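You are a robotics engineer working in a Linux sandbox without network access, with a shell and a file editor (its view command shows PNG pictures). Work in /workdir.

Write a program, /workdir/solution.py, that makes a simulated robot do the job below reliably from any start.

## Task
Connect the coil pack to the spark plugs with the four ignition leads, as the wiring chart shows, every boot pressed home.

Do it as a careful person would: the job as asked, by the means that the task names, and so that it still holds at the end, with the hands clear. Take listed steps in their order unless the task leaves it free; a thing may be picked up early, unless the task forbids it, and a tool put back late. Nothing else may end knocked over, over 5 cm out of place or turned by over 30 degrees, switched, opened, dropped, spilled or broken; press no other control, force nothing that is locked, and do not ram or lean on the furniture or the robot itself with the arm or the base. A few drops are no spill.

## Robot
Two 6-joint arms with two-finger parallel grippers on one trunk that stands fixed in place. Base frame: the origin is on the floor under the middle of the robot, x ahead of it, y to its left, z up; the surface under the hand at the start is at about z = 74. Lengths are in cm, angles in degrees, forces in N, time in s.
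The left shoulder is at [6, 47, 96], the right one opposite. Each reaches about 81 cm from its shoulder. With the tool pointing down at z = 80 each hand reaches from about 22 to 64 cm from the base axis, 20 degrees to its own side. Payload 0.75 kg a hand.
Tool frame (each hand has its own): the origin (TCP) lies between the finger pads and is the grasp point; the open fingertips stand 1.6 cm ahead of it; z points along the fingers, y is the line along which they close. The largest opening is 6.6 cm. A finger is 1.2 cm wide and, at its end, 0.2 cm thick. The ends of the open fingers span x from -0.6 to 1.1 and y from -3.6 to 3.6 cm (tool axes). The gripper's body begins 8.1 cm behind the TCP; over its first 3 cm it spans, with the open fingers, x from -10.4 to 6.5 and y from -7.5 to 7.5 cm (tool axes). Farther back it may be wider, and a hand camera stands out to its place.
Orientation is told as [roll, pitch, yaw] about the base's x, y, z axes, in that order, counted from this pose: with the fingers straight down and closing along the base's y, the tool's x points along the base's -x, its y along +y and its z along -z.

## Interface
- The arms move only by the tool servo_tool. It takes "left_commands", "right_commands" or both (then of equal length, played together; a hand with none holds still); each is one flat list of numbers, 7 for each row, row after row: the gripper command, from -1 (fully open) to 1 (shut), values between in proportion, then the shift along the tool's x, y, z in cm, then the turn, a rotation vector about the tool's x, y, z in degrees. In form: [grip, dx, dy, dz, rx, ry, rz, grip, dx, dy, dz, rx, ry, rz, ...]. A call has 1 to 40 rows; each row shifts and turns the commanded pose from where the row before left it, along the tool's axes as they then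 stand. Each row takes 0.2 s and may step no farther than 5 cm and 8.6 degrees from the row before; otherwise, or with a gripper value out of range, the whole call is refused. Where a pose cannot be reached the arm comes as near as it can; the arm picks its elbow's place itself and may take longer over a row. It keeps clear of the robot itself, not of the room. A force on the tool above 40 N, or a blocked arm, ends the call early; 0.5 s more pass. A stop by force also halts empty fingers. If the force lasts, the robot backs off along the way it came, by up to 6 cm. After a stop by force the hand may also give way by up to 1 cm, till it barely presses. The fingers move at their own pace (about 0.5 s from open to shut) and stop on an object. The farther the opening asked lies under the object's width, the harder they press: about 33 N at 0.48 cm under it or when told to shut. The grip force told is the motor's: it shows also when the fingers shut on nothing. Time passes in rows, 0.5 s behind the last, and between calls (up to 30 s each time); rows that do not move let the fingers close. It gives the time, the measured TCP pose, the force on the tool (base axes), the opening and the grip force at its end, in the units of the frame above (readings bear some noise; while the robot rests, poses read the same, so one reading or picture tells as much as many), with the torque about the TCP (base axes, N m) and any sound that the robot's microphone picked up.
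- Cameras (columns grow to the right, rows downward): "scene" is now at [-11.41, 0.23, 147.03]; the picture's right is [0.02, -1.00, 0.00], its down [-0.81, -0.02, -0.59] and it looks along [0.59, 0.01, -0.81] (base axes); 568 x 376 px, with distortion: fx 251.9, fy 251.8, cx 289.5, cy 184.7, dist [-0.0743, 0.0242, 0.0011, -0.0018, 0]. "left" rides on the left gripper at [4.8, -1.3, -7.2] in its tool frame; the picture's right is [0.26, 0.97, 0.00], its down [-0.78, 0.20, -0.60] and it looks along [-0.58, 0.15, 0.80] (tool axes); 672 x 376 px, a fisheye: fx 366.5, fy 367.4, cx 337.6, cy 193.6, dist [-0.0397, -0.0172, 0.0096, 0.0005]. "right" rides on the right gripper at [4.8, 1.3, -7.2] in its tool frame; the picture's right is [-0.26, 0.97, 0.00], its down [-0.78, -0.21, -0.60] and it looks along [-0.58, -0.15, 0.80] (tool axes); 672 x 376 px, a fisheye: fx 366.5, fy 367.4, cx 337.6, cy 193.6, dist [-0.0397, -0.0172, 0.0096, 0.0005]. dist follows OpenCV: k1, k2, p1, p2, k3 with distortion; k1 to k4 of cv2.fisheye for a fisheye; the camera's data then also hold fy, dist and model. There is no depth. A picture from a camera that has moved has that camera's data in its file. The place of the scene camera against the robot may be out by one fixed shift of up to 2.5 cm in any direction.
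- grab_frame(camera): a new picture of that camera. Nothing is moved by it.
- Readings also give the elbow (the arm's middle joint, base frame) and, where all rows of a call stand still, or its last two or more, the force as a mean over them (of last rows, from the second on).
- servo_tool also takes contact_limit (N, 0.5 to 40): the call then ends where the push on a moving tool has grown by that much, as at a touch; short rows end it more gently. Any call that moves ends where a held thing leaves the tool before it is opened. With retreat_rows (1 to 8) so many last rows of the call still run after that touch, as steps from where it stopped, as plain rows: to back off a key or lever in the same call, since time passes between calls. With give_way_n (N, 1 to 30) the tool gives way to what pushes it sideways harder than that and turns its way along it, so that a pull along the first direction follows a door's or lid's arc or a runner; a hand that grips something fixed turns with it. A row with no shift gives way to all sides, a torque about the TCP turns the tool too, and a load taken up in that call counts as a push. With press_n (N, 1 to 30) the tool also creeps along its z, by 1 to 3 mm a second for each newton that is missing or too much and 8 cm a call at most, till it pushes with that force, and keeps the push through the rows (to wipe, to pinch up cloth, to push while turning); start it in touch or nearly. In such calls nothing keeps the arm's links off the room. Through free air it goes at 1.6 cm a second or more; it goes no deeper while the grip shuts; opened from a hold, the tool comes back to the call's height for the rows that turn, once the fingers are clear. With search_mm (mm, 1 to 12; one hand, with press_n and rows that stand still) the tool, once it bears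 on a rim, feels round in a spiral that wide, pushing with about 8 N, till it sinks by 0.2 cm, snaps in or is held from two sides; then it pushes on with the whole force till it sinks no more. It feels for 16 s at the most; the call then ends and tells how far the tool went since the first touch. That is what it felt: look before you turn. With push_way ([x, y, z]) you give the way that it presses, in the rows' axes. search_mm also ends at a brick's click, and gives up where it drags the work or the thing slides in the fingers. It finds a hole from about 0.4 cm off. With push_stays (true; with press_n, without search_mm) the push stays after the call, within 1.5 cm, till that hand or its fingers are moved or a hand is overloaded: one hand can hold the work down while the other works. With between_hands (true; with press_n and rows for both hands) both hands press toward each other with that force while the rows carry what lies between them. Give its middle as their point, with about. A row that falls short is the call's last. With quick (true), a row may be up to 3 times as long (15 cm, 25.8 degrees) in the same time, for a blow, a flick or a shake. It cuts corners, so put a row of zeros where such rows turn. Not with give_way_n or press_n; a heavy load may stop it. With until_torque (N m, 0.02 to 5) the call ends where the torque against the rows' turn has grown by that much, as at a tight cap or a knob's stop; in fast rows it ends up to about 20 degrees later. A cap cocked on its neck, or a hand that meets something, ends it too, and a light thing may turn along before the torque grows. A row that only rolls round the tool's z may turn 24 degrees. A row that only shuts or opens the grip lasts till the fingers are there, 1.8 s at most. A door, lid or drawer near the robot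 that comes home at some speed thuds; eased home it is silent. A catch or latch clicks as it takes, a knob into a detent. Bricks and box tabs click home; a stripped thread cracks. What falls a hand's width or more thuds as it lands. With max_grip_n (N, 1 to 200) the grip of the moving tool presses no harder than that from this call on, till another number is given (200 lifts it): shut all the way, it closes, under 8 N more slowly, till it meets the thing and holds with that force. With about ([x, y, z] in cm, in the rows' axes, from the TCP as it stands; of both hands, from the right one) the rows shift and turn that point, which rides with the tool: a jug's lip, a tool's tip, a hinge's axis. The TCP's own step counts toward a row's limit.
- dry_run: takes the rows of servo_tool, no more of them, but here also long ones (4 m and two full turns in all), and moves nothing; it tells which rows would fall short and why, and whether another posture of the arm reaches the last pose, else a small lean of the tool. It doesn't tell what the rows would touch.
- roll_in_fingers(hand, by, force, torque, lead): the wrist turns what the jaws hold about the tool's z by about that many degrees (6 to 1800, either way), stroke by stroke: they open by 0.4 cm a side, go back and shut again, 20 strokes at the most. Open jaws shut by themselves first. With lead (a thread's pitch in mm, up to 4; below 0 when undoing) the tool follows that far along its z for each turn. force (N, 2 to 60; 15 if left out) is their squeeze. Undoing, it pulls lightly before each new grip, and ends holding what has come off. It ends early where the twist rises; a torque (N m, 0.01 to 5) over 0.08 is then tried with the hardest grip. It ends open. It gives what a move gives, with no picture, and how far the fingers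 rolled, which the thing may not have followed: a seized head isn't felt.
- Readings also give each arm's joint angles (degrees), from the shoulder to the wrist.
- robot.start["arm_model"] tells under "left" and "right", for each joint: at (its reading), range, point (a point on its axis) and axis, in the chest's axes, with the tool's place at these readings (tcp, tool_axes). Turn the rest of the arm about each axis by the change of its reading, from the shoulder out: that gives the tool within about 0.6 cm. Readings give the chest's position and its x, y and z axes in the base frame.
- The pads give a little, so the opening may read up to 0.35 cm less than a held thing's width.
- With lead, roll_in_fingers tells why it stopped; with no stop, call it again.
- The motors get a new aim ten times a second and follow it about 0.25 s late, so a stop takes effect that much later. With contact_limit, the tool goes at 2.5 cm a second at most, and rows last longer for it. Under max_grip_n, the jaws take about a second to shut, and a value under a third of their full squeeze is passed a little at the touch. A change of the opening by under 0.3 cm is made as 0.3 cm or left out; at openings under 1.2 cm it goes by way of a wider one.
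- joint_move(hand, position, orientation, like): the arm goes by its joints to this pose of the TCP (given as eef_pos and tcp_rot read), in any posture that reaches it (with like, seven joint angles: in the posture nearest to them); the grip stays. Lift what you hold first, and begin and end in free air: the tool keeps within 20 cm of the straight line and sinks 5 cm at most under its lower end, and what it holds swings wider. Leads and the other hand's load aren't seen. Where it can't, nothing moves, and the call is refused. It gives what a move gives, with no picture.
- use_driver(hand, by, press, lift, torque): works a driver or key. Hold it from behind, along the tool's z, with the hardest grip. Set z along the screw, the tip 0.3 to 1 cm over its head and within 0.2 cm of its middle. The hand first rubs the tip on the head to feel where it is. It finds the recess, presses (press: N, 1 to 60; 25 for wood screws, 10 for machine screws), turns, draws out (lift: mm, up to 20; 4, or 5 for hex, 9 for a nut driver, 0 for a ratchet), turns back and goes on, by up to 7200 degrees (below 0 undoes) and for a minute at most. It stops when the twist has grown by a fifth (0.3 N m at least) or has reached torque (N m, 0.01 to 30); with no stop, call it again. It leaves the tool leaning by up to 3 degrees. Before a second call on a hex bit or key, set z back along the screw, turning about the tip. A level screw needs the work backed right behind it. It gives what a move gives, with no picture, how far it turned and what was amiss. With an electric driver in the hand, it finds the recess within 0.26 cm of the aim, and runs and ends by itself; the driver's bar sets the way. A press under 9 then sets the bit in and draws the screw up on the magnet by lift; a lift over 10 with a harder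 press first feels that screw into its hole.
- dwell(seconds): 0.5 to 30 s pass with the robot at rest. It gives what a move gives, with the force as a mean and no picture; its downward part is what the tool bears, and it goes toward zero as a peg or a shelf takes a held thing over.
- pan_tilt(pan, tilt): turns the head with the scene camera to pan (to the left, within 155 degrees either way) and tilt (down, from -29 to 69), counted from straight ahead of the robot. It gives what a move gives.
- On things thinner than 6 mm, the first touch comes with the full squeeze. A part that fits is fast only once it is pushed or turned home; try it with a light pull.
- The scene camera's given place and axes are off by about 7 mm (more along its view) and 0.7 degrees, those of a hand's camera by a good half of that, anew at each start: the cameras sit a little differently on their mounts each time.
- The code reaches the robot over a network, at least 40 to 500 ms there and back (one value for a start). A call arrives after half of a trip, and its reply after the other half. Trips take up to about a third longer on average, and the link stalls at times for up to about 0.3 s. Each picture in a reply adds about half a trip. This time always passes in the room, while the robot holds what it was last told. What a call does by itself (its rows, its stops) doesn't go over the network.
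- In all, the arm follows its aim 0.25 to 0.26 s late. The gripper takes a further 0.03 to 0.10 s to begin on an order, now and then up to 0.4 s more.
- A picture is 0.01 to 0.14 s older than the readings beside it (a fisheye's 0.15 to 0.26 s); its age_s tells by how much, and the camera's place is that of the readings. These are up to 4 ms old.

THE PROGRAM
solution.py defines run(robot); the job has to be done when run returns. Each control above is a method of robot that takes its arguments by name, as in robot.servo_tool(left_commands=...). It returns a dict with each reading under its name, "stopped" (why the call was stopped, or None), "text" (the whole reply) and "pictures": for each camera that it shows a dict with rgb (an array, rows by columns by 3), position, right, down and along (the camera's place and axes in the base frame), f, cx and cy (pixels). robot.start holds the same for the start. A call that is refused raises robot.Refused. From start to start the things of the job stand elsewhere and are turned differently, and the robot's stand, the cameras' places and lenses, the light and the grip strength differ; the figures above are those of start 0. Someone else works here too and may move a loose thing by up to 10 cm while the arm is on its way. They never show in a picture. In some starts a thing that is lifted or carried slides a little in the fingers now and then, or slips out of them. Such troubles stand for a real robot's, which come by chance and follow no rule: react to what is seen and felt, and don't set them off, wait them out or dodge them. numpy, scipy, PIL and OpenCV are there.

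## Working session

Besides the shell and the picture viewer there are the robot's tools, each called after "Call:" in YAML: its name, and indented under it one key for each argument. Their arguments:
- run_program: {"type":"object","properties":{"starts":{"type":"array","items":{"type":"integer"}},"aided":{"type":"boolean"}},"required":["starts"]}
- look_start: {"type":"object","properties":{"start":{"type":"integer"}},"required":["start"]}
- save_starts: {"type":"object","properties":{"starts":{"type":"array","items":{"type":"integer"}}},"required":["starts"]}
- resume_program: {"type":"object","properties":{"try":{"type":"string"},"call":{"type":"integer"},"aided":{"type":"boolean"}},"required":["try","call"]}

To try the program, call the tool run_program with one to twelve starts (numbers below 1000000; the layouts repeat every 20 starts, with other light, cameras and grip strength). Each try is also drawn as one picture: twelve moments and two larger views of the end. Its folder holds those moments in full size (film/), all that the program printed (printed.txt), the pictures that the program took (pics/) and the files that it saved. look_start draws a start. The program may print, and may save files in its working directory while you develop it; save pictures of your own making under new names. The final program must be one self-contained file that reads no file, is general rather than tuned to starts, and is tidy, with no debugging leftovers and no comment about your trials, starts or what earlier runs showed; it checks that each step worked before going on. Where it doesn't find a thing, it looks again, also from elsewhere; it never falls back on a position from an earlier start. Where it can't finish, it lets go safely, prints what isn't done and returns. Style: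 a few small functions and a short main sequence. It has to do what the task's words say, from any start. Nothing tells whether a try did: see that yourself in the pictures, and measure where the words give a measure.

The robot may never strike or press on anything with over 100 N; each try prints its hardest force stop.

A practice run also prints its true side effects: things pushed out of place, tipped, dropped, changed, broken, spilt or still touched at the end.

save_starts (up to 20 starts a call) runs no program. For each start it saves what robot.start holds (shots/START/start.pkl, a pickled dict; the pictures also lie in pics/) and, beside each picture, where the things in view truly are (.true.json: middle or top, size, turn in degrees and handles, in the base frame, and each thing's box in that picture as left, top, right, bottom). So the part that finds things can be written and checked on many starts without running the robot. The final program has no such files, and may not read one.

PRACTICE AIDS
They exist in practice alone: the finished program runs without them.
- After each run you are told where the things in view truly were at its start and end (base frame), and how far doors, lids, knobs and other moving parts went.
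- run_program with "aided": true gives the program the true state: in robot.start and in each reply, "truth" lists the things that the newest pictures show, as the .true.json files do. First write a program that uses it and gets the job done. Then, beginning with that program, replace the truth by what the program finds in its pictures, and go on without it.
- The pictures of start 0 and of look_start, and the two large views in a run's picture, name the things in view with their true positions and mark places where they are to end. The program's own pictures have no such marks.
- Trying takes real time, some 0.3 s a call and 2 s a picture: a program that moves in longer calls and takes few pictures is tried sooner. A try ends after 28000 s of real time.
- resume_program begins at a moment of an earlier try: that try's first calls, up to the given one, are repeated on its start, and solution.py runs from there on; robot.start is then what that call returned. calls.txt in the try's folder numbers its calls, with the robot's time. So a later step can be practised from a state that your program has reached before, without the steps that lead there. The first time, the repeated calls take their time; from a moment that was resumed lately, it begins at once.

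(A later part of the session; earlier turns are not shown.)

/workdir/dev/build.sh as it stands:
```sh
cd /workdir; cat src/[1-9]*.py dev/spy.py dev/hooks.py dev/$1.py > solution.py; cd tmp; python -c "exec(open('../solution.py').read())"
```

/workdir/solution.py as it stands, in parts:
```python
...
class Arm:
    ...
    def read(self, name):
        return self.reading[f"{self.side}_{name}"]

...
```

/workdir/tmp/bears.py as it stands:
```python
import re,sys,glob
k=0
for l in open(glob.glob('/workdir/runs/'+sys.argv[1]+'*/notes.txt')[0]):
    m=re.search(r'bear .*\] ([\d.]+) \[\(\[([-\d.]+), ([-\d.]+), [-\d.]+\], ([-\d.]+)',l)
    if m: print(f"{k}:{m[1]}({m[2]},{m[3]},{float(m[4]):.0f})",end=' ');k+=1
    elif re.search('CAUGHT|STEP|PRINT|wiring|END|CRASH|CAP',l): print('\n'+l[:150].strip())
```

```bash
cd /workdir && cat src/50_hand.py; cat dev/hooks.py dev/full.py dev/part.sh
```

```text
# ---------------------------------------------------------------- taking, carrying and plugging in a boot

def pinched(kind, tilt, depth):
    """A boot in the tool frame, held that deep with the fingers tilted toward its tip."""
    way = spin(1, -tilt)[:, 0]
    return Boot(kind, np.array([0.35, 0, depth]) + kind.grip * way, way)


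def placements(held, tip, way, step=5):
    """All the tool poses that give the held boot this tip and way."""
    def frame(axis):
        across = np.linalg.svd(axis[None])[2][1]
        return np.column_stack([axis, across, np.cross(axis, across)])

    R = frame(way) @ spin(0, np.arange(0, 360, step)) @ frame(held.way).T
    return pose(R, tip - R @ held.tip)


def backed(T, by):
    return T @ pose(np.eye(3), [0, 0, -by])


def lead_in(T):
    """The pose from which a hand comes in to hover at the pose T."""
    return shifted(T, 1.5 * UP - 6 * unit(T[..., :3, 2] * [1, 1, 0]))


def awkwardness(cell, arm, stages):
    """A cost for each of the candidates that pass through these stages (poses, opening); infinite if one cannot."""
    postures = [arm.solve(T) for T, _ in stages]
    ease = np.min([arm.ease(q) for q in postures], 0)
    cost, able = np.full(len(ease), np.inf), ease > 0
    if not able.any():
        return cost
    clear = np.min([cell.clearances(arm, q[able], opening) for q, (_, opening) in zip(postures, stages)], 0)
    faults = short(clear, [0.05, 1.6, 1.0]) ** 2 @ [30, 2, 3] + short(ease[able], 13) ** 2 / 30
    for mishap in cell.mishaps:
        off = inv(mishap) @ stages[0][0][able]
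        faults += 4 * (norm(off[:, :3, 3], axis=-1) < 9) * np.exp(-(norm(turn_of(off[:, :3, :3]), axis=-1) / 18) ** 2)
    cost[able] = np.where((clear > [-0.15, 0.5, -1]).all(-1), faults + 30 * short(clear[:, 2], 0.1), np.inf)
    return cost


def berth(cell, arm, held, hole, hanging=None):
    """The best tool pose with the held boot home in the hole, and its cost. What hangs beside it must find a footing."""
    T = placements(held, hole - held.kind.depth * UP, -UP)
    shut, loose = 2 * held.kind.radius, 2 * held.kind.radius + 0.9
    bowed, hover = T @ nudge([0, -3, 0, 0, 0, 0]), shifted(T, (held.kind.depth + 2.5) * UP)
    stages = [(T, loose), (bowed, loose), (backed(T, 6), loose), (hover, shut), (lead_in(hover), shut)]
    cost = awkwardness(cell, arm, stages) + 0.5 * (1 - T[:, :3, 2] @ arm.T[:3, 2])
    if hanging is not None:
        foot = apply(inv(cell.engine) @ T, hanging)[:, :2]
        from_wells = np.min([norm(foot - well[:2], axis=-1) for well in WELLS.values()], 0)
        crowded = short(cell.from_leads(apply(T, hanging) + 4 * UP, 7), 5.5)
        cost += np.minimum((short([4, 12.5], np.abs(foot)) ** 2).sum(-1) + short(from_wells, 3) ** 2 + crowded ** 2, 10)
    return T[cost.argmin()], cost.min()


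def lay_at(cell, arm, held, middles, ways, rise, costs=0):
    """The best tool pose that lays what is held in one of these places, coming from above, and its cost."""
    T = np.array([placements(held, middle + held.kind.grip * way, way, 10) for middle, way in zip(middles, ways)])
    cost = (10 * T[..., 2, 1] ** 2 + np.reshape(costs, (-1, 1))).ravel()
    T, loose = T.reshape(-1, 4, 4), 2 * held.kind.radius + 0.9
    cost += awkwardness(cell, arm, [(T, loose), (shifted(T, rise * UP), loose)])
    return T[cost.argmin()], cost.min()


def lay_by(cell, arm, held, plugged=None):
    """The best tool pose that lays what is held in a free lane on the table, and its cost.
    If the lead's other end is a plugged boot, the lane lies within the cable's reach."""
    if plugged is None:
        x, y, heading = grid((33, 37), np.arange(24, 49, 4) * arm.sign, (165, 180, 195)).T
    else:
        heading = np.arange(100, 161, 15) * arm.sign
        x, y, _ = (plugged.tip + 19 * spin(2, heading)[..., 0]).T
    middles, ways = np.column_stack([x, y, np.full(len(x), TABLE + 1.8)]), spin(2, heading)[..., 0]
    lanes = middles[:, None] - ways[:, None] * np.linspace(-7, 2 if plugged else 22, 8)[:, None] + 2 * UP
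    crowded = (short(np.minimum(cell.from_things(lanes), cell.from_leads(lanes, 10)), 9) ** 2).mean(-1)
    freest = np.argsort(crowded)[:4]
    return lay_at(cell, arm, held, middles[freest], ways[freest], 5 if plugged else 21, 0.3 * crowded[freest])


def approach(T, boot):
    """The way from a grasp back to where the hand comes from."""
    z = T[..., :3, 2]
    return unit(0.6 * UP - unit(z - boot.way * dot(z, boot.way)))


@dataclass(eq=False)
class Grasp:
    arm: Arm
    boot: Boot
    T: np.ndarray
    held: Boot
    cost: float


def plan_grasp(cell, arm, boot, tilts, onward, sink):
    """The grasp of a boot that best suits its place, a push down by sink, and the pose that onward finds for it."""
    kind, best = boot.kind, Grasp(arm, boot, None, None, np.inf)
    for tilt, depth in itertools.product(tilts or kind.tilts, (0.7, 1.2)):
        held = pinched(kind, tilt, depth)
        T = placements(held, boot.tip, boot.way)
        shifts = [k * approach(T, boot) for k in (0, 1.5, 3.5, 6)] + [-sink * UP] * (sink > 0)
        cell.mind(aimed_at=boot)
        cost = awkwardness(cell, arm, [(shifted(T, shift), 2 * kind.radius + 1.4) for shift in shifts])
        cost += kind.cost + 0.02 * abs(tilt - kind.tilts[0]) + 3 * (depth - 0.7) + 3 * T[:, 2, 1] ** 2
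        if cost.min() < best.cost:
            cell.mind(carried=boot)
            total = cost.min() + (onward(cell, arm, held)[1] if onward else 0)
            best = min(best, Grasp(arm, boot, T[cost.argmin()], held, total), key=lambda grasp: grasp.cost)
    cell.mind()
    return best


def best_grasp(cell, arms, boots, onward=None, tilts=None, sink=0):
    """The best grasp of any of the boots by any of the arms; None if there is none."""
    options = [plan_grasp(cell, arm, boot, tilts, onward, sink) for arm in arms for boot in boots]
    return min((grasp for grasp in options if np.isfinite(grasp.cost)), key=lambda grasp: grasp.cost, default=None)


def look_again(cell, arm, boot):
    """The boot as the hand finds it from close by, or None if it is not where it was."""
    view = cell.look(arm, anchor=False)
    ray = unit(boot.middle - view.eye)

    def prior(tips, ways):
        return -0.3 * ((tips - boot.kind.grip * ways - boot.middle) @ ray) ** 2 - 8 * ((ways - boot.way) @ ray) ** 2

    found = fit_boot([view, view], boot, 0.35, 5, prior)
    return found if found.score > 0.4 and norm(found.middle - boot.middle) < 1.2 else None


def take(cell, grasp):
    """Closes the fingers on the boot."""
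    if grasp is None:
        raise Trouble("no hand can get at the lead")
    arm, boot, kind = grasp.arm, grasp.boot, grasp.boot.kind
    back = approach(grasp.T, boot)
    arm.opening = 2 * kind.radius + 1.4
    cell.rest(cell.other(arm))
    cell.travel(arm, arm.solve(shifted(grasp.T, 6 * back)))
    found = look_again(cell, arm, boot)
    if found is None:
        raise Trouble(f"the {kind.name} is no longer where it was")
    shift = found.middle - boot.middle
    T = shifted(grasp.T, shift - UP * min(shift[2], 0) * (abs(boot.way[2]) < 0.5))
    arm.line(shifted(T, 2.5 * back), step=1.5)
    arm.settle(np.zeros(3), T[:3, 3] + 2.2 * back, T[:3, :3], 0.4)
    arm.line(shifted(T, 0.8 * back), step=0.8)
    arm.settle(np.zeros(3), T[:3, 3] + 0.6 * back, T[:3, :3], 0.2, tries=4)
    arm.settle(np.zeros(3), T[:3, 3], T[:3, :3], 0.13, tries=5)
    arm.fingers(0)
    check_grip(arm, kind)
    arm.trail, arm.snapped = [arm.q], False


def check_grip(arm, kind):
    if not 1.2 * kind.radius - 0.2 < arm.read("width") < 2 * kind.radius + 0.3:
        raise Trouble(f"the {arm.side} hand does not hold the {kind.name} properly")


def let_go(cell, arm, opening):
    """Opens the fingers and draws the hand back."""
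    arm.relax()
    arm.fingers(opening)
    arm.trail = None
    T = arm.T
    ways = unit(-T[:3, 2] + np.outer([0.15, 0.6, 2], UP))
    paths = [arm.solve(shifted(T, np.outer(np.arange(1, 8, 1.3), way))) for way in ways]
    merits = [min(arm.ease(q).min(), -2) + min(cell.clearances(arm, q[2:], opening)[:, :2].min(), 0.5) for q in paths]
    arm.follow(paths[np.argmax(merits)], contact_limit=33)


def hoist(cell, arm, held):
    """Lifts a loose lead till it hangs free."""
    T = arm.T
    dip, inward = np.cross(T[:3, :3] @ held.way, -UP), unit((arm.shoulder - T[:3, 3]) * [1, 1, 0])
    moves = [(angle * dip, rise * UP + k * inward) for angle, rise in ((15, 25), (35, 23), (0, 27), (25, 15))
             for k in (0, 4, 8)]
    stages = [np.array([pose(turn(share * r) @ T[:3, :3], T[:3, 3] + share * shift) for r, shift in moves])
              for share in (0.4, 0.7, 1)]
    cost = awkwardness(cell, arm, [(stage, 2 * held.kind.radius) for stage in stages]) + 0.3 * np.arange(len(moves))
    arm.line(stages[-1][cost.argmin()], step=1.5)
    check_grip(arm, held.kind)


def dangling(cell, held, aside):
    """A cost for the tool poses in which a lead that hangs from the held boot would drag on something."""
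    def strain(T):
        bend = apply(T, held.at(held.kind.length + 11) + aside)
        tail = bend[..., None, :] - np.outer(np.arange(0, 25, 4), UP)
        return (short(np.minimum(cell.from_room(tail), cell.from_leads(tail)), 2.5) ** 2).sum(-1)
    return strain


def tethered(held, plugged):
    """A cost for the tool poses that stretch a plugged lead, or lift its end so high that it may hook other cables."""
    def strain(T):
        tip = apply(T, held.tip)
        return short(25, norm(tip - plugged.middle, axis=-1)) ** 2 + short(TABLE + 14, tip[..., 2]) ** 2
    return strain


def bring(cell, arm, held, T, strain):
    """Moves what is held to a tool pose."""
    load = np.vstack([held.points()[::2], held.at(held.kind.length + np.arange(1, 5))])
    cell.travel(arm, arm.solve(T), load=load, strain=strain)
    check_grip(arm, held.kind)


def carry(cell, arm, held, hole, strain=None, hanging=None):
    """Brings the held boot upright over the hole, fingers first."""
    T, cost = berth(cell, arm, held, hole, hanging)
    if np.isinf(cost):
        raise Trouble(f"the {arm.side} hand has no room to plug in the {held.kind.name}")
    T = shifted(T, (held.kind.depth + 2.5) * UP)
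    bring(cell, arm, held, lead_in(T), strain)
    arm.line(T, step=1.2)


def measure(cell, arm, held, hole):
    """The boot's pose in the fingers, as seen by this hand and from two sides by the other."""
    guess, y = held.moved(arm.T), arm.T[:3, 1]
    guess.squash = np.eye(3) - np.outer(y, y) * short(arm.read("width") / (2 * held.kind.radius - 0.15), 1)
    targets = np.vstack([guess.at(np.linspace(0, held.kind.depth + 0.3, 4)), hole + 0.5 * UP])
    views = cell.watch([cell.other(arm)], targets, 2, 21, 12, [cell.look(arm)])
    found = max((fit_boot(views, guess, *doubt) for doubt in ((0.15, 3), (0.5, 12))), key=lambda boot: boot.score)
    return found.moved(inv(arm.T))


def lean(arm, held):
    """The rotation vector that stands the held boot on its tip."""
    return np.degrees(np.cross(arm.T[:3, :3] @ held.way, -UP))


def sunk(arm, held, hole):
    return (hole - apply(arm.T, held.tip))[2]


def enter(arm, held, hole):
    """Lowers the tip into the hole in small steps. Tells whether it went in."""
    R, stalls = turn(lean(arm, held)) @ arm.T[:3, :3], 0
    arm.settle(held.tip, hole + 0.35 * UP, R, 0.08)
    for _ in range(14):
        off = apply(arm.T, held.tip) - hole
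        step = 0.45 if off[2] < -0.4 else 0.22 if norm(off[:2]) < 0.1 or off[2] < -0.2 else 0
        arm.correct(held.tip, hole + (off[2] - step) * UP, R)
        depth = sunk(arm, held, hole)
        stalls = stalls + 1 if step and depth + off[2] < 0.06 and depth > -0.2 else 0
        if stalls == 2 or depth > min(0.55 * held.kind.depth, 1.6):
            break
    arm.press(7, arm.aim[:3, :3], circle=0.2)
    return sunk(arm, held, hole) > 0.45


def press_home(arm, held, hole):
    """Presses harder and harder till the boot snaps in."""
    if held.kind is BLACK:
        arm.trail = None  # it stands in its well by itself, so there is no need to take it back
    R = arm.read_pose()[:3, :3]
    for force in (13, 17, 20, 23, 26, 28, 30):
        if arm.snapped or sunk(arm, held, hole) > held.kind.depth + 0.6:
            break
        arm.press(force, R, twist=4)
    if not arm.snapped and sunk(arm, held, hole) < held.kind.depth - 0.1:
        raise Trouble(f"the {held.kind.name} does not snap in")
    arm.press(13, R, twist=1)


def plug_in(cell, arm, held, hole):
    """Lines up the held boot, which hovers over the hole, and presses it home."""
    for _ in range(6):
        found = measure(cell, arm, held, hole)
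        if found.score < 0.3:
            continue
        surprise, held = norm(found.tip - held.tip) + 8 * norm(found.way - held.way), found
        R = turn(lean(arm, held)) @ arm.T[:3, :3]
        home = arm.solve(pose(R, hole - held.kind.depth * UP - R @ held.tip))
        if arm.ease(home) < -3 or cell.clearances(arm, home[None], 2 * held.kind.radius)[0, 1] < 0.2:
            carry(cell, arm, held, hole)
            continue
        arm.line(pose(R, hole + 1.3 * UP - R @ held.tip), step=0.8)
        check_grip(arm, held.kind)
        if surprise > 1.1:
            continue
        if enter(arm, held, hole):
            return press_home(arm, held, hole)
        arm.relax()
        arm.line(shifted(arm.T, 2 * UP), step=0.8)
    raise Trouble(f"the {held.kind.name} does not go into its hole")
def bs(b): return 'None' if b is None else f"{b.kind.name.split()[1]} {b.tip.round(1)} {b.way} s{b.score:.2f}"
def ls(l): return f"[{bs(l.black)} -> {bs(l.grey)} n{len(l.cable)} top{l.cable[:,2].max():.0f}]"
def hd(arm,T): z=T[:3,2];return f"head {np.degrees(np.arctan2(z[1],z[0])):.0f} pitch {-np.degrees(np.arcsin(z[2])):.0f} q{arm.solve(T).round()}"
def tr(kind,near):
    B=[b for b in truth_boots(G['robot'].truth) if b[0] in kind.name]
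    if not B:return ''
    k,c,d=min(B,key=lambda b:norm(b[1]-near));return f"true {c+d*(3.5 if kind is BLACK else 2)-near} {d}"
g=globals()
def mark(cell): STATES[cell.robot.n]=state(cell);dump(cell)
class Cap(Exception): pass
def cap(cell):
    if cell.robot.time>CAP: raise Cap()
CAP=2400
def before(name,f):
    h=g[name]
    def w(*a,**k): f(*a,**k);return h(*a,**k)
    g[name]=w
def print(*a,**k):
    import builtins
    builtins.print(*a,**k)
    if 'file' not in k: note('PRINT',*a)
before('advance',lambda cell,well,stuck:(note('STEP',well,stuck,sorted(cell.home)),mark(cell),cap(cell)))
wrap(g,'find_chart',lambda r,cell:note('wiring',cell.wiring,len(VIEWS),'engine',cell.engine[:2,3],'chart',cell.chart[:2,3],turn_of(cell.chart[:3,:3])[2].round()))
wrap(g,'survey',lambda r,cell,arm,*a:([note(' survey',len(VIEWS),ls(l),pinned(l,r)) for l in r],keep('survey',leads=r,upto=len(VIEWS))))
wrap(g,'plan_grasp',lambda r,cell,arm,boot,*a:note(' plan',arm.side,boot.kind.name.split()[1],'%.1f'%r.cost,'' if r.T is None else hd(arm,r.T)+f" {r.held.way} {r.held.middle[2]:.1f}"))
wrap(g,'look_again',lambda r,cell,arm,boot:(note(' again',len(VIEWS),None if r is None else f"{r.middle-boot.middle} {r.way-boot.way} {r.score:.2f}"),keep('again',boots=[boot,r],upto=len(VIEWS))))
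wrap(g,'take',lambda r,cell,grasp:note(' took',grasp.arm.T[:3,3]-grasp.T[:3,3],'w',grasp.arm.read('width'),grasp.arm.read('grasp_force')))
wrap(g,'carry',lambda r,cell,arm,held,hole,*a,**k:note(' carried',hd(arm,arm.T),apply(arm.T,held.tip)-hole,'w',arm.read('width')))
wrap(g,'measure',lambda r,cell,arm,held,hole:(note(' measured',len(VIEWS),r.tip-held.tip,r.way-held.way,'%.2f'%r.score,'at',apply(arm.T,r.tip)-hole,arm.T[:3,:3]@r.way,tr(held.kind,hole)),keep('measure',boots=[r.moved(arm.T)],hole=hole,upto=len(VIEWS))))
wrap(g,'enter',lambda r,arm,held,hole:note(' entered',r,apply(arm.T,held.tip)-hole,arm.T[:3,:3]@held.way,arm.read('contact_force'),tr(held.kind,hole)))
wrap(g,'press_home',lambda r,arm,held,hole:note(' pressed',held.kind.name.split()[1],G['F'][-2],apply(arm.T,held.tip)-hole,arm.T[:3,:3]@held.way,arm.read('contact_force'),tr(held.kind,hole)))
wrap(g,'in_hole',lambda r,views,kind,hole:note(' in_hole',kind.name.split()[1],len(VIEWS),f"{r.tip-hole} {r.way} {r.score:.2f}"))
wrap(g,'inspect',lambda r,cell,*a:([note(' inspected',w,len(VIEWS),ls(l)) for w,l in cell.fitted.items() if cell.wiring[w] not in cell.home],keep('inspect',leads=list(cell.fitted.values()),upto=len(VIEWS))))
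before('move_lead',lambda *a:note(' MOVE_LEAD'))
before('move_end',lambda *a:note(' MOVE_END'))
wrap(g,'hoist',lambda r,cell,arm,held:note(' hoisted',arm.T[:3,3],arm.T[:3,:3]@held.way,hd(arm,arm.T)))
wrap(Arm,'press',lambda r,arm,force,*a,**k:G.__setitem__('F',G.get('F',[])[-7:]+[force]))
def _routed(r,cell,arm,goal,load=None,strain=None):
    if r is None: note('  route none',arm.side);return
    c=cell.clearances(arm,r,arm.opening,load).min(0);T=arm.tool(r)
    if load is not None or c[2]<0.8: note('  route',arm.side,len(r),'clear',c,'ease %.0f'%arm.ease(r).min(),'strain %.1f'%(strain(T).max() if strain else 0),'top %.0f'%T[:,2,3].max(),'roll',T[:,2,1].min().round(1),T[:,2,1].max().round(1))
wrap(Cell,'route',_routed)
_init=Cell.__init__
def _cell(self,robot): _init(self,robot);G['cell']=self
Cell.__init__=_cell

before('untwist',lambda *a:note(' UNTWIST'))
wrap(g,'caught',lambda r,*a:r and note(' CAUGHT'))
def chart_true(): return [(t['centre'],t['yaw'],t['tilt']) for t in G['robot'].truth or [] if 'chart' in t['name']]
SHEET=[]
def _bore(r,arm,T,seconds=0):
    cell=G['cell'];v=View(cell.robot.grab_frame(camera=arm.side)["pictures"][arm.side]);SHEET.append(255*(v.rgb[::-1,::-1][100:330,150:520]/255)**.7)
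    note(' bear',arm.T[:3,3]-T[:3,3],arm.read('contact_force'),arm.read('width'),chart_true())
    ims=SHEET+[SHEET[0]*0]*(-len(SHEET)%4);cv2.imwrite('sheet.png',np.vstack([np.hstack(ims[i:i+4]) for i in range(0,len(ims),4)])[...,::-1].astype(np.uint8))
wrap(g,'bear',_bore)
_run=run
def run(robot):
    try: _run(Spy(robot));note('END',sorted(G['cell'].home))
    except Cap: note('CAP',sorted(G['cell'].home))
    except Exception: note('CRASH',traceback.format_exc()[-1200:])
    dump(G['cell'])
cd /workdir; (echo "RUN,CALL,WELL,STEPS=$1"; cat dev/part.py) > dev/_p.py; sh dev/build.sh _p
```

```bash
cd /workdir && cat tmp/sh.py; python tmp/bears.py 056 | head -70; ls runs | tail -12
```

```text
import cv2,numpy as np,sys,glob
im=cv2.imread(glob.glob('/workdir/runs/'+sys.argv[1]+'*/sheet.png')[0])
t=[im[r*230:(r+1)*230,c*370:(c+1)*370] for r in range(im.shape[0]//230) for c in range(4)]
ims=[]
for i in eval(sys.argv[2]):
    if i<len(t): a=t[i].copy();cv2.putText(a,str(i),(5,20),0,.7,(0,0,255),2);ims.append(a)
ims+=[ims[0]*0]*(-len(ims)%4)
cv2.imwrite('/workdir/tmp/a.png',np.vstack([np.hstack(ims[i:i+4]) for i in range(0,len(ims),4)]))

#205 t0 c1 STEP 3 False ['2', 'D']

#245 t540 c24  CAUGHT
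0:6.61(74.5,-15.2,-97) 1:6.61(74.8,-15.0,-97) 2:6.54(74.5,-14.9,-97) 3:6.61(72.1,-20.8,-94) 4:6.61(72.8,-21.0,-93) 5:5.66(72.4,-21.0,-93) 6:4.52(72.9,-21.3,-94) 7:3.34(73.1,-21.6,-93) 8:2.17(72.6,-22.5,-93) 9:0.61(72.4,-22.3,-93) 10:0.61(72.3,-22.2,-92) 11:0.61(72.5,-22.4,-92) 12:0.61(72.1,-22.2,-92) 13:0.57(72.0,-22.3,-92) 14:0.57(71.7,-22.3,-92) 15:0.57(72.1,-21.8,-91) 16:0.57(71.8,-22.0,-92) 17:0.57(71.9,-21.7,-91) 18:0.57(71.3,-22.0,-92) 19:0.57(71.5,-22.0,-91) 20:0.57(71.1,-21.6,-91) 21:0.57(71.7,-21.9,-90) 
#399 t810 c27 wiring {'1': 'B', '2': 'D', '3': 'C', '4': 'A'} 16 engine [53.04 -4.75] chart [ 62.46 -21.52] -0.0

#399 t810 c27 STEP 3 False ['2', 'D']

#439 t904 c49  CAUGHT
22:6.61(72.4,-21.6,-89) 23:6.61(72.3,-21.5,-89) 24:6.61(72.3,-21.5,-89) 25:6.61(72.4,-21.6,-89) 26:6.61(73.0,-21.2,-89) 27:5.62(72.7,-21.2,-87) 28:5.66(72.3,-21.2,-88) 29:5.93(72.3,-21.6,-88) 30:5.81(72.8,-21.4,-88) 31:5.4(72.1,-20.8,-86) 32:5.36(72.4,-21.0,-87) 33:5.36(72.8,-21.5,-89) 34:5.4(72.9,-21.7,-90) 35:5.32(73.4,-21.8,-91) 36:5.43(73.5,-22.4,-93) 37:4.83(74.7,-22.2,-95) 
#556 t1093 c53 wiring {'1': 'B', '2': 'D', '3': 'C', '4': 'A'} 31 engine [53.04 -4.75] chart [ 65.5  -21.07] -6.0

#556 t1093 c53 STEP 3 False ['2', 'D']

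#597 t1197 c73  CAUGHT
38:6.57(75.1,-22.4,-95) 39:6.61(75.1,-22.4,-95) 40:6.61(75.3,-22.2,-95) 41:6.57(75.1,-22.9,-95) 42:6.57(75.7,-22.9,-94) 43:5.36(76.0,-22.7,-93) 44:4.26(76.0,-22.7,-92) 45:3.27(75.6,-22.2,-92) 46:2.24(75.2,-22.1,-92) 47:0.57(75.1,-22.0,-92) 48:0.57(75.4,-22.2,-91) 49:0.57(75.6,-22.2,-91) 50:0.57(75.2,-22.6,-89) 51:0.57(74.8,-22.7,-88) 52:0.57(74.6,-22.6,-87) 53:0.53(73.9,-23.3,-86) 54:0.57(74.4,-23.0,-85) 55:0.57(73.9,-23.6,-86) 56:0.57(74.2,-23.1,-85) 57:0.57(73.9,-23.6,-85) 58:0.57(74.3,-23.2,-85) 59:0.57(74.1,-23.5,-85) 60:0.57(74.2,-23.1,-85) 
#752 t1466 c79 wiring {'1': 'B', '2': 'D', '3': 'C', '4': 'A'} 47 engine [53.04 -4.75] chart [ 64.87 -23.59] 6.0

#752 t1466 c79 END ['2', 'D']
050_start20
050_start26
050_start27
050_start31
050_start32
050_start33
051_start4
052_start4
053_start4
054_start4
055_start4
056_start4
```

Call:
look_start:
  start: 4

```text
time: 0.0
left_eef_pos: [34.15, 9.05, 103.55]
left_tcp_rot: [1.0, 0.8, -0.2]
left_contact_force: [-0.2, -0.3, 0.6]
left_wrist_torque: [-0.04, 0.04, -0.04]
left_width: 6.61
left_grasp_force: 0.1
left_joint angles: [53.4, 24.5, 0.0, 60.4, 0.1, 96.5, 53.1]
left_elbow: [16.59, 32.69, 120.78]
right_eef_pos: [26.1, -12.49, 106.98]
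right_tcp_rot: [-1.1, 0.6, 0.2]
right_contact_force: [0.7, 0.7, -0.3]
right_wrist_torque: [-0.03, 0.04, -0.05]
right_width: 6.61
right_grasp_force: 0.0
right_joint angles: [59.8, 8.8, 0.0, 77.0, 0.0, 95.5, 59.5]
right_elbow: [11.3, -38.0, 124.69]
chest position: [-0.01, 0.0, 95.98]
chest axes: [[1.0, 0.0, 0.0], [0.0, 1.0, 0.0], [0.0, 0.0, 1.0]]
head pan, tilt: [1.7, 54.8]
pictures: runs/057_start4/pics/000_scene.png, runs/057_start4/pics/000_right.png, runs/057_start4/pics/000_left.png
```

View /workdir/runs/057_start4/pics/000_scene.png

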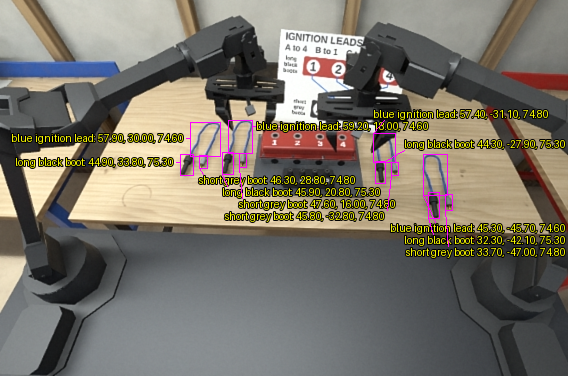

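```bash
cd /workdir && python tmp/sh.py 056 "[0,1,2,3,4,5,7,9,22,24,27,31,37,38,40,47]"
```

```text
(no output)
```

View /workdir/tmp/a.png

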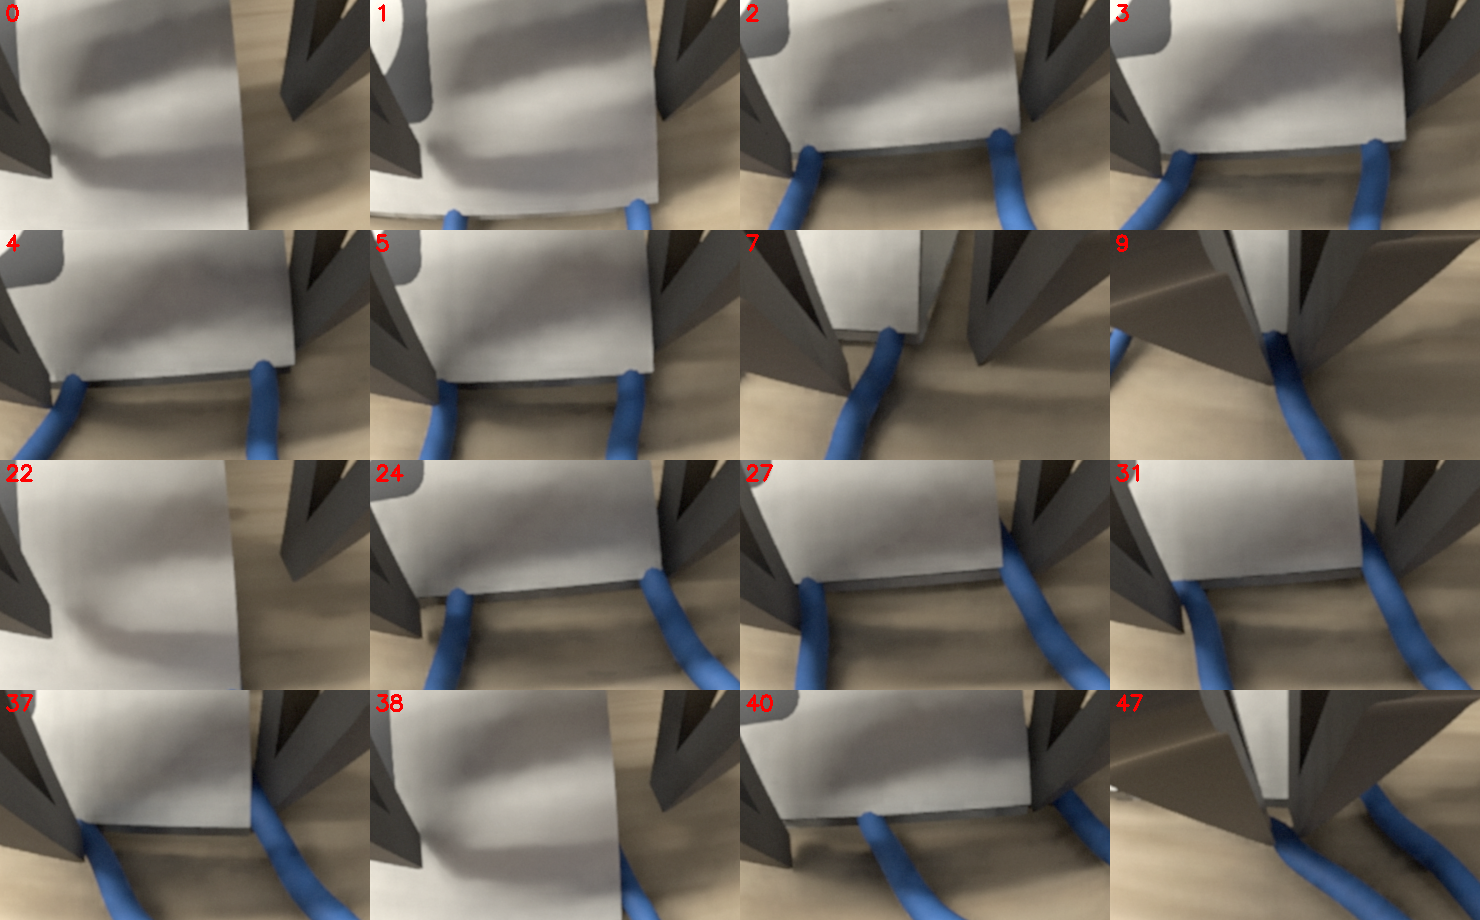

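```bash
cd /workdir && python tmp/sh.py 056 "[39,40,41,42,43,44,45,46,47,48,50,52,54,56,58,60]"; ls runs/056_start4 runs/056_start4/film
```

```text
runs/056_start4:
calls.txt
film
film.png
log.pkl
notes.txt
pics
printed.txt
sheet.png
solution.py

runs/056_start4/film:
00_438s.png
01_466s.png
02_532s.png
03_623s.png
04_695s.png
05_771s.png
06_854s.png
07_951s.png
08_1055s.png
09_1217s.png
10_1352s.png
11_1466s.png
```

View /workdir/tmp/a.png

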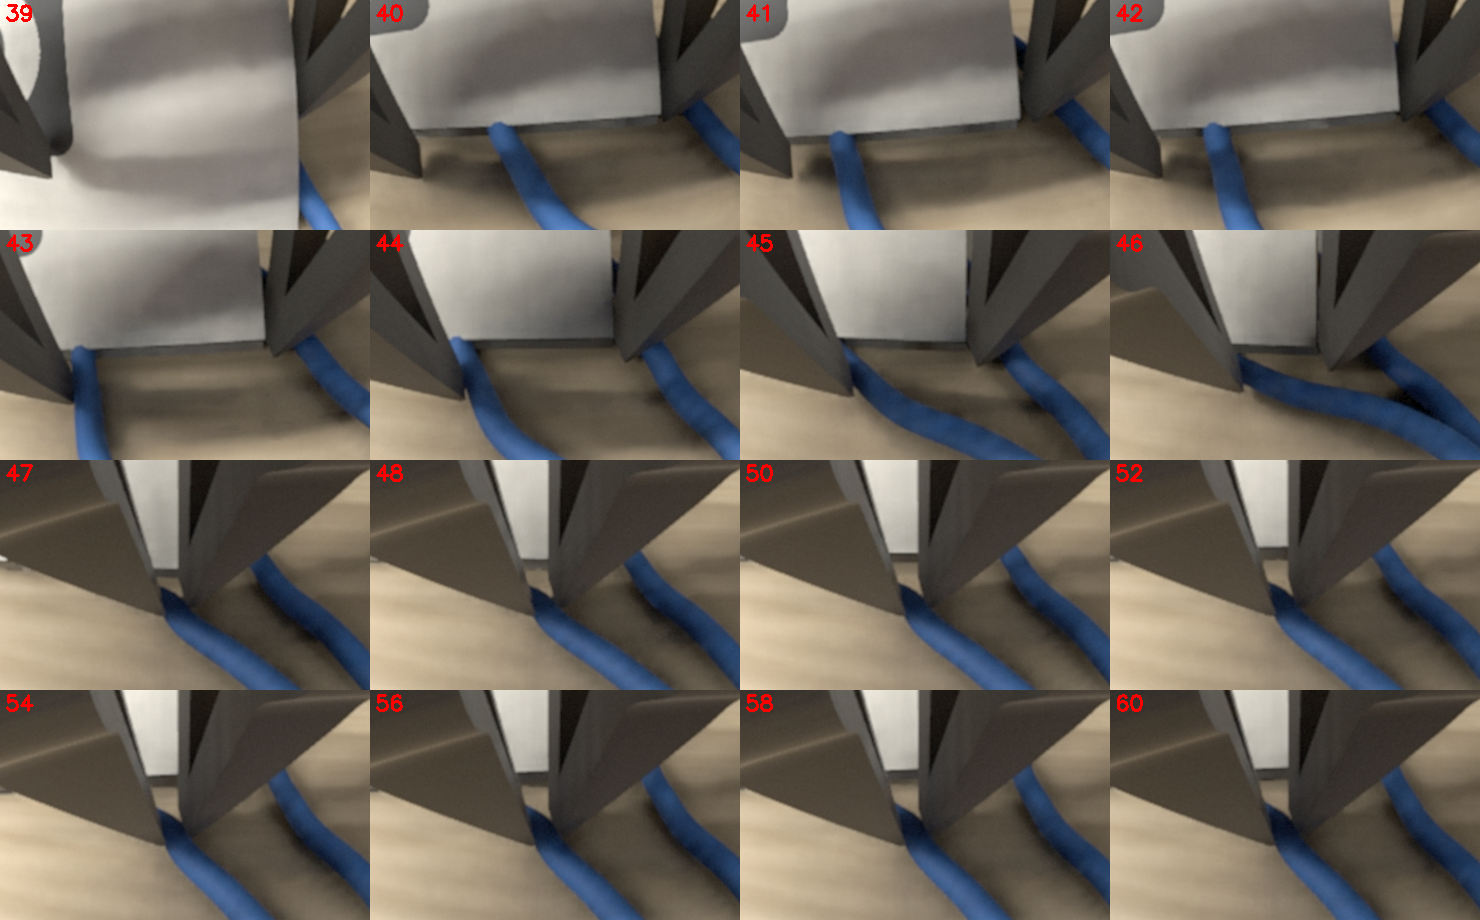

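```bash
cd /workdir && ls dev tmp | head -120 | tr '\n' ' '; echo; for r in runs/03[5-9]* runs/04*; do echo "$r $(grep -c . $r/calls.txt) $(tail -n 1 $r/calls.txt | cut -c1-60)"; done
```

```text
dev: _p.py aid.py base0.py build.sh ed.py exp1.py exp10.py exp11.py exp12.py exp2.py exp3.py exp4.py exp5.py exp6.py exp7.py exp8.py exp9.py fake.py full.py hooks.py lift.py lift2.py load.py part.py part.sh press.py pull.py spy.py sweep.py  tmp: a.png b.png ba.pkl ba0.py ba1.py bears.py body.py c1.py c2.py c3.py c4.py c5.py c6.py c7.py clr.py crop.py ends.py fric.npy fric.py fric2.py glyph.py h.py h2.py k.py kin.py kin2.py last.sh m.py m0.png m1.png m2.png mont.py notes.txt o1 o2 r.py s.py seam.py seam2.py sh.py t.py t2.py top.py v.py z.py 
runs/035_start0 808 808 1672.2 s joint_move
runs/035_start13 1136 1136 2449.8 s servo_tool
runs/035_start19 766 766 1607.7 s joint_move
runs/035_start4 1024 1024 2428.9 s servo_tool
runs/035_start6 1124 1124 2472.0 s servo_tool
runs/035_start9 672 672 1338.3 s joint_move
runs/036_start13 426 426 810.9 s grab_frame
runs/037_start13 413 413 805.1 s servo_tool
runs/038_start13 476 476 860.6 s grab_frame
runs/039_start13 445 445 835.0 s joint_move
runs/040_start13 485 485 866.4 s grab_frame
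runs/041_start13 504 504 992.1 s grab_frame
runs/042_start6 247 247 476.1 s joint_move
runs/043_start6 252 252 480.1 s grab_frame
runs/044_start6 263 263 492.6 s grab_frame
runs/045_start6 263 263 494.2 s grab_frame
runs/046_start13 278 278 562.1 s servo_tool
runs/047_start13 144 144 236.2 s joint_move
runs/048_start13 345 345 635.2 s servo_tool
runs/049_start4 1030 1030 2090.2 s servo_tool
```

```bash
cd /workdir && for f in dev/pull.py dev/lift.py dev/lift2.py dev/sweep.py dev/press.py; do echo "== $f"; cat $f | cut -c1-220 | head -50; done; grep -h -i "chart\|true" runs/036_start13/notes.txt | tail -15 | cut -c1-200
```

```text
== dev/pull.py
RUN,CALL,SIDE,HEAD='035_start13',409,0,150
PICS=[]
def snap(cell,tag=''):
    r=cell.robot.grab_frame(camera='scene');p=r['pictures']['scene']['rgb'];PICS.append(p)
    print(tag,[(t['name'][:6],t['centre'],t['yaw'],t['tilt']) for t in r.get('truth') if 'chart' in t['name'] or 'grey' in t['name'] and t['centre'][2]<79 and t['centre'][1]*(1-2*SIDE)>0])
def sheet(x0,x1,y0,y1,cols=4,z=2):
    ims=[cv2.resize(p[y0:y1,x0:x1],None,fx=z,fy=z,interpolation=cv2.INTER_CUBIC) for p in PICS]
    while len(ims)%cols: ims.append(ims[0]*0)
    cv2.imwrite('sheet.png',np.vstack([np.hstack(ims[i:i+cols]) for i in range(0,len(ims),cols)])[...,::-1])
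def run(robot):
    D=pickle.load(open(f'/workdir/runs/{RUN}/log.pkl','rb'))
    robot=Spy(robot);cell=restore(robot,RUN,max(k for k in D['states'] if k<=CALL));robot.n=CALL;arm=cell.arms[SIDE];arm.opening=0;arm.relax()
    snap(cell,'start')
    T=shifted(arm.T,1.2*UP)
    arm.line(T,step=1.5)
    for k in range(1,8):
        arm.line(shifted(T,3*k*spin(2,HEAD*arm.sign)[:,0]),step=1.0);snap(cell,f'{arm.T[:3,3]} {arm.read("contact_force")}')
    sheet(*((150,380) if SIDE==0 else (230,460)),40,230,z=1.5)
== dev/lift.py
K=0
RUN,CALL,SIDE='035_start6',235,1
PICS=[]
def snap(cell,tag=''):
    r=cell.robot.grab_frame(camera='scene');p=r['pictures']['scene']['rgb'];PICS.append(p)
    print(tag,[(b[0],b[1].round().tolist()) for b in truth_boots(r.get('truth')) if b[1][1]*(1-2*SIDE)>18])
def sheet(x0,x1,y0,y1,cols=4,z=2):
    ims=[cv2.resize(p[y0:y1,x0:x1],None,fx=z,fy=z,interpolation=cv2.INTER_CUBIC) for p in PICS]
    while len(ims)%cols: ims.append(ims[0]*0)
    cv2.imwrite('sheet.png',np.vstack([np.hstack(ims[i:i+cols]) for i in range(0,len(ims),cols)])[...,::-1])
def run(robot):
    D=pickle.load(open(f'/workdir/runs/{RUN}/log.pkl','rb'))
    robot=Spy(robot);cell=restore(robot,RUN,max(k for k in D['states'] if k<=CALL));robot.n=CALL;arm=cell.arms[SIDE];arm.opening=0;arm.relax()
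    let_go(cell,arm,4)
    leads=unplain([l for l in D['log'] if l['tag']=='survey' and l['n']<=CALL][-1]['leads']);cell.loose[arm]=leads;cell.mind()
    grasp=best_grasp(cell,[arm],[leads[K].grey],None,ANY_TILT);take(cell,grasp);cell.loose[arm]=[];cell.mind()
    T=arm.T;dip=np.cross(grasp.boot.way,-UP)
    for up,a,inw in ((12,0,0),(20,0,0),(26,0,0),(31,0,0),(35,10,2),(39,20,4),(43,30,6),(47,35,8)):
        G_=pose(turn(a*dip)@T[:3,:3],T[:3,3]+up*UP);print(arm.ease(arm.solve(G_)),hd(arm,G_))
        with suppress(Trouble): arm.line(G_,step=1.5)
        snap(cell,f'up {up} {a}')
    sheet(300,540,0,260,z=1.5)
== dev/lift2.py
K=0
RUN,CALL,SIDE='035_start6',235,1
PICS=[]
def snap(cell,tag=''):
    r=cell.robot.grab_frame(camera='scene');p=r['pictures']['scene']['rgb'];PICS.append(p)
    print(tag,[(b[0],b[1].round().tolist()) for b in truth_boots(r.get('truth')) if b[1][1]*(1-2*SIDE)>18])
def sheet(x0,x1,y0,y1,cols=4,z=2):
    ims=[cv2.resize(p[y0:y1,x0:x1],None,fx=z,fy=z,interpolation=cv2.INTER_CUBIC) for p in PICS]
    while len(ims)%cols: ims.append(ims[0]*0)
    cv2.imwrite('sheet.png',np.vstack([np.hstack(ims[i:i+cols]) for i in range(0,len(ims),cols)])[...,::-1])
def run(robot):
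    D=pickle.load(open(f'/workdir/runs/{RUN}/log.pkl','rb'))
    robot=Spy(robot);cell=restore(robot,RUN,max(k for k in D['states'] if k<=CALL));robot.n=CALL;arm=cell.arms[SIDE];arm.opening=0;arm.relax()
    let_go(cell,arm,4)
    leads=unplain([l for l in D['log'] if l['tag']=='survey' and l['n']<=CALL][-1]['leads']);cell.loose[arm]=leads;cell.mind()
    grasp=best_grasp(cell,[arm],[leads[K].grey],None,ANY_TILT);take(cell,grasp);cell.loose[arm]=[];cell.mind()
    T=arm.T;B=leads[1-K];mouth=(B.black.at(8)+B.cable[-1])/2;bend=B.cable[18];toward=unit((mouth-bend)*[1,1,0]);print(mouth,bend,toward)
    hang=grasp.boot.at(GREY.length+9);d=(bend-hang)*[1,1,0];print(hang,d)
    for up,k,t in ((20,0.5,0),(30,1,0),(33,1,0),(33,1,6),(33,1,12),(33,1,17),(38,1,17),(43,1,17)):
        G_=shifted(T,up*UP+k*d+t*toward);print(arm.ease(arm.solve(G_)),hd(arm,G_))
        with suppress(Trouble): arm.line(G_,step=1.5)
        snap(cell,f'up {up} {t}')
    sheet(300,540,20,280,z=1.5)
== dev/sweep.py
RUN,CALL,SIDE='035_start13',409,0
ALPHA,PITCH,G0=28,59,6.0
PICS=[]
def snap(cell,arm,tag=''):
    v=cell.look(arm,anchor=False);PICS.append(255*(v.rgb[::-1,::-1]/255)**.7)
    print(tag,[(t['name'][:6],t['centre'],t['yaw'],t['tilt']) for t in cell.robot.truth if 'chart' in t['name'] or 'grey' in t['name'] and t['centre'][2]<79 and t['centre'][1]*(1-2*SIDE)>0])
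def sheet(x0,x1,y0,y1,cols=4,z=2):
    ims=[cv2.resize(p[y0:y1,x0:x1],None,fx=z,fy=z,interpolation=cv2.INTER_CUBIC) for p in PICS]
    while len(ims)%cols: ims.append(ims[0]*0)
    cv2.imwrite('sheet.png',np.vstack([np.hstack(ims[i:i+cols]) for i in range(0,len(ims),cols)])[...,::-1])
def run(robot):
    D=pickle.load(open(f'/workdir/runs/{RUN}/log.pkl','rb'))
    robot=Spy(robot);cell=restore(robot,RUN,max(k for k in D['states'] if k<=CALL));robot.n=CALL;arm=cell.arms[SIDE];arm.opening=0;arm.relax()
    cell.loose[arm]=[];cell.mind()
    let_go(cell,arm,4)
    s=arm.sign;C=cell.chart;y=C[:3,1];x=np.cross(y,UP);K=C[:3,3]+21*s*y
    F=np.column_stack([x,y,UP]);R=F@spin(2,-s*ALPHA)@spin(1,PITCH-90)@TOOL_DOWN;u=s*R[:,1]
    def at(g):
        Q=K-s*y*(g*np.cos(np.radians(ALPHA))-0.8*g/G0)+0.85*UP+(0.3+0.4*(1-g/G0))*x
        return pose(R,Q+u*g/2-R@[-0.5,0,1.6])
    T=at(G0);print(T,arm.solve(T),cell.clearances(arm,arm.solve(T)[None],G0))
    arm.opening=G0
    cell.travel(arm,arm.solve(shifted(T,5*UP-3*x)))
    arm.line(shifted(T,1.2*UP-0.7*x),step=1);arm.settle(np.zeros(3),T[:3,3]+0.8*UP-0.5*x,R,0.15)
    arm.settle(np.zeros(3),T[:3,3],R,0.1,tries=5);snap(cell,arm,f'at {arm.T[:3,3]-T[:3,3]}')
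    for k in range(14):
        arm.opening=0
        with suppress(Trouble): arm.fingers(0)
        T=at(max(arm.read('width'),0.6))
        with suppress(Trouble): arm.settle(np.zeros(3),T[:3,3],R,0.15,tries=2)
        arm.reading=robot.dwell(seconds=8)
        snap(cell,arm,f'{robot.time} {arm.T[:3,3]-T[:3,3]} {arm.read("contact_force")} {arm.read("width")} {arm.read("grasp_force")}')
    for k in (1.5,3):
        with suppress(Trouble): arm.line(shifted(T,k*s*y+0.3*UP),step=0.5)
        snap(cell,arm,f'out {k} {arm.read("contact_force")}')
    sheet(170,500,120,330,cols=5,z=0.9)
    dump(cell)
== dev/press.py
CASES=dict(A=('028_start4',116,'2',0),B=('025_start3',403,'1',0),C=('028_start6',528,'B',0),D=('028_start13',132,'2',0))
RUN,CALL,NAME,SIDE=CASES['B']
VAR=dict(twist=4,r=0,give=1,drift=0)
def wig(arm,held,force,R0,twist,r,give):
    R,p=arm.aim[:3,:3],arm.aim[:3,3]
    c=apply(arm.aim,held.middle)
    ph=np.r_[[0]*3,np.arange(1,17)*45,[0]*2]
    Rs=spin(2,twist*np.sin(np.radians(ph)))@R0
    offs=r*spin(2,ph)[...,0]*(ph>0)[:,None]
    o=dict(give_way_n=give) if give else {}
    try: arm.send(pose(Rs,p+offs),press_n=force,push_way=(-UP@R).tolist(),**o)
    except Trouble as t: print(str(t)[:90])
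    arm.aim=arm.read_pose()
    return "snap" in arm.heard
def run(robot):
    D=pickle.load(open(f'/workdir/runs/{RUN}/log.pkl','rb'))
    robot=Spy(robot);cell=restore(robot,RUN,max(k for k in D['states'] if k<=CALL));robot.n=CALL;arm=cell.arms[SIDE];arm.opening=0;arm.aim=arm.read_pose();hole=cell.hole(NAME)
    m=[l for l in D['log'] if l['tag']=='measure' and l['n']<=CALL][-1];v=D['views'][m['upto']-3]
    held=unplain(m['boots'])[0].moved(inv(v['tool']))
    def show(tag): print(tag,apply(arm.T,held.tip)-hole,'grip',apply(arm.T,held.middle)-hole,arm.T[:3,:3]@held.way,arm.read('contact_force'),tr(held.kind,hole))
    show('start');R0=arm.aim[:3,:3].copy()
    for f in (10,13,16,19,22,25,28,30):
        s=wig(arm,held,f,arm.aim[:3,:3] if VAR.get('drift',1) else R0,VAR['twist'],VAR['r'],VAR['give'])
        show(f'{f} {s}')
        if s:break
```

```bash
cd /workdir && sh dev/build.sh full && python -c "import ast;ast.parse(open('solution.py').read())"
```

```text
(no output)
```

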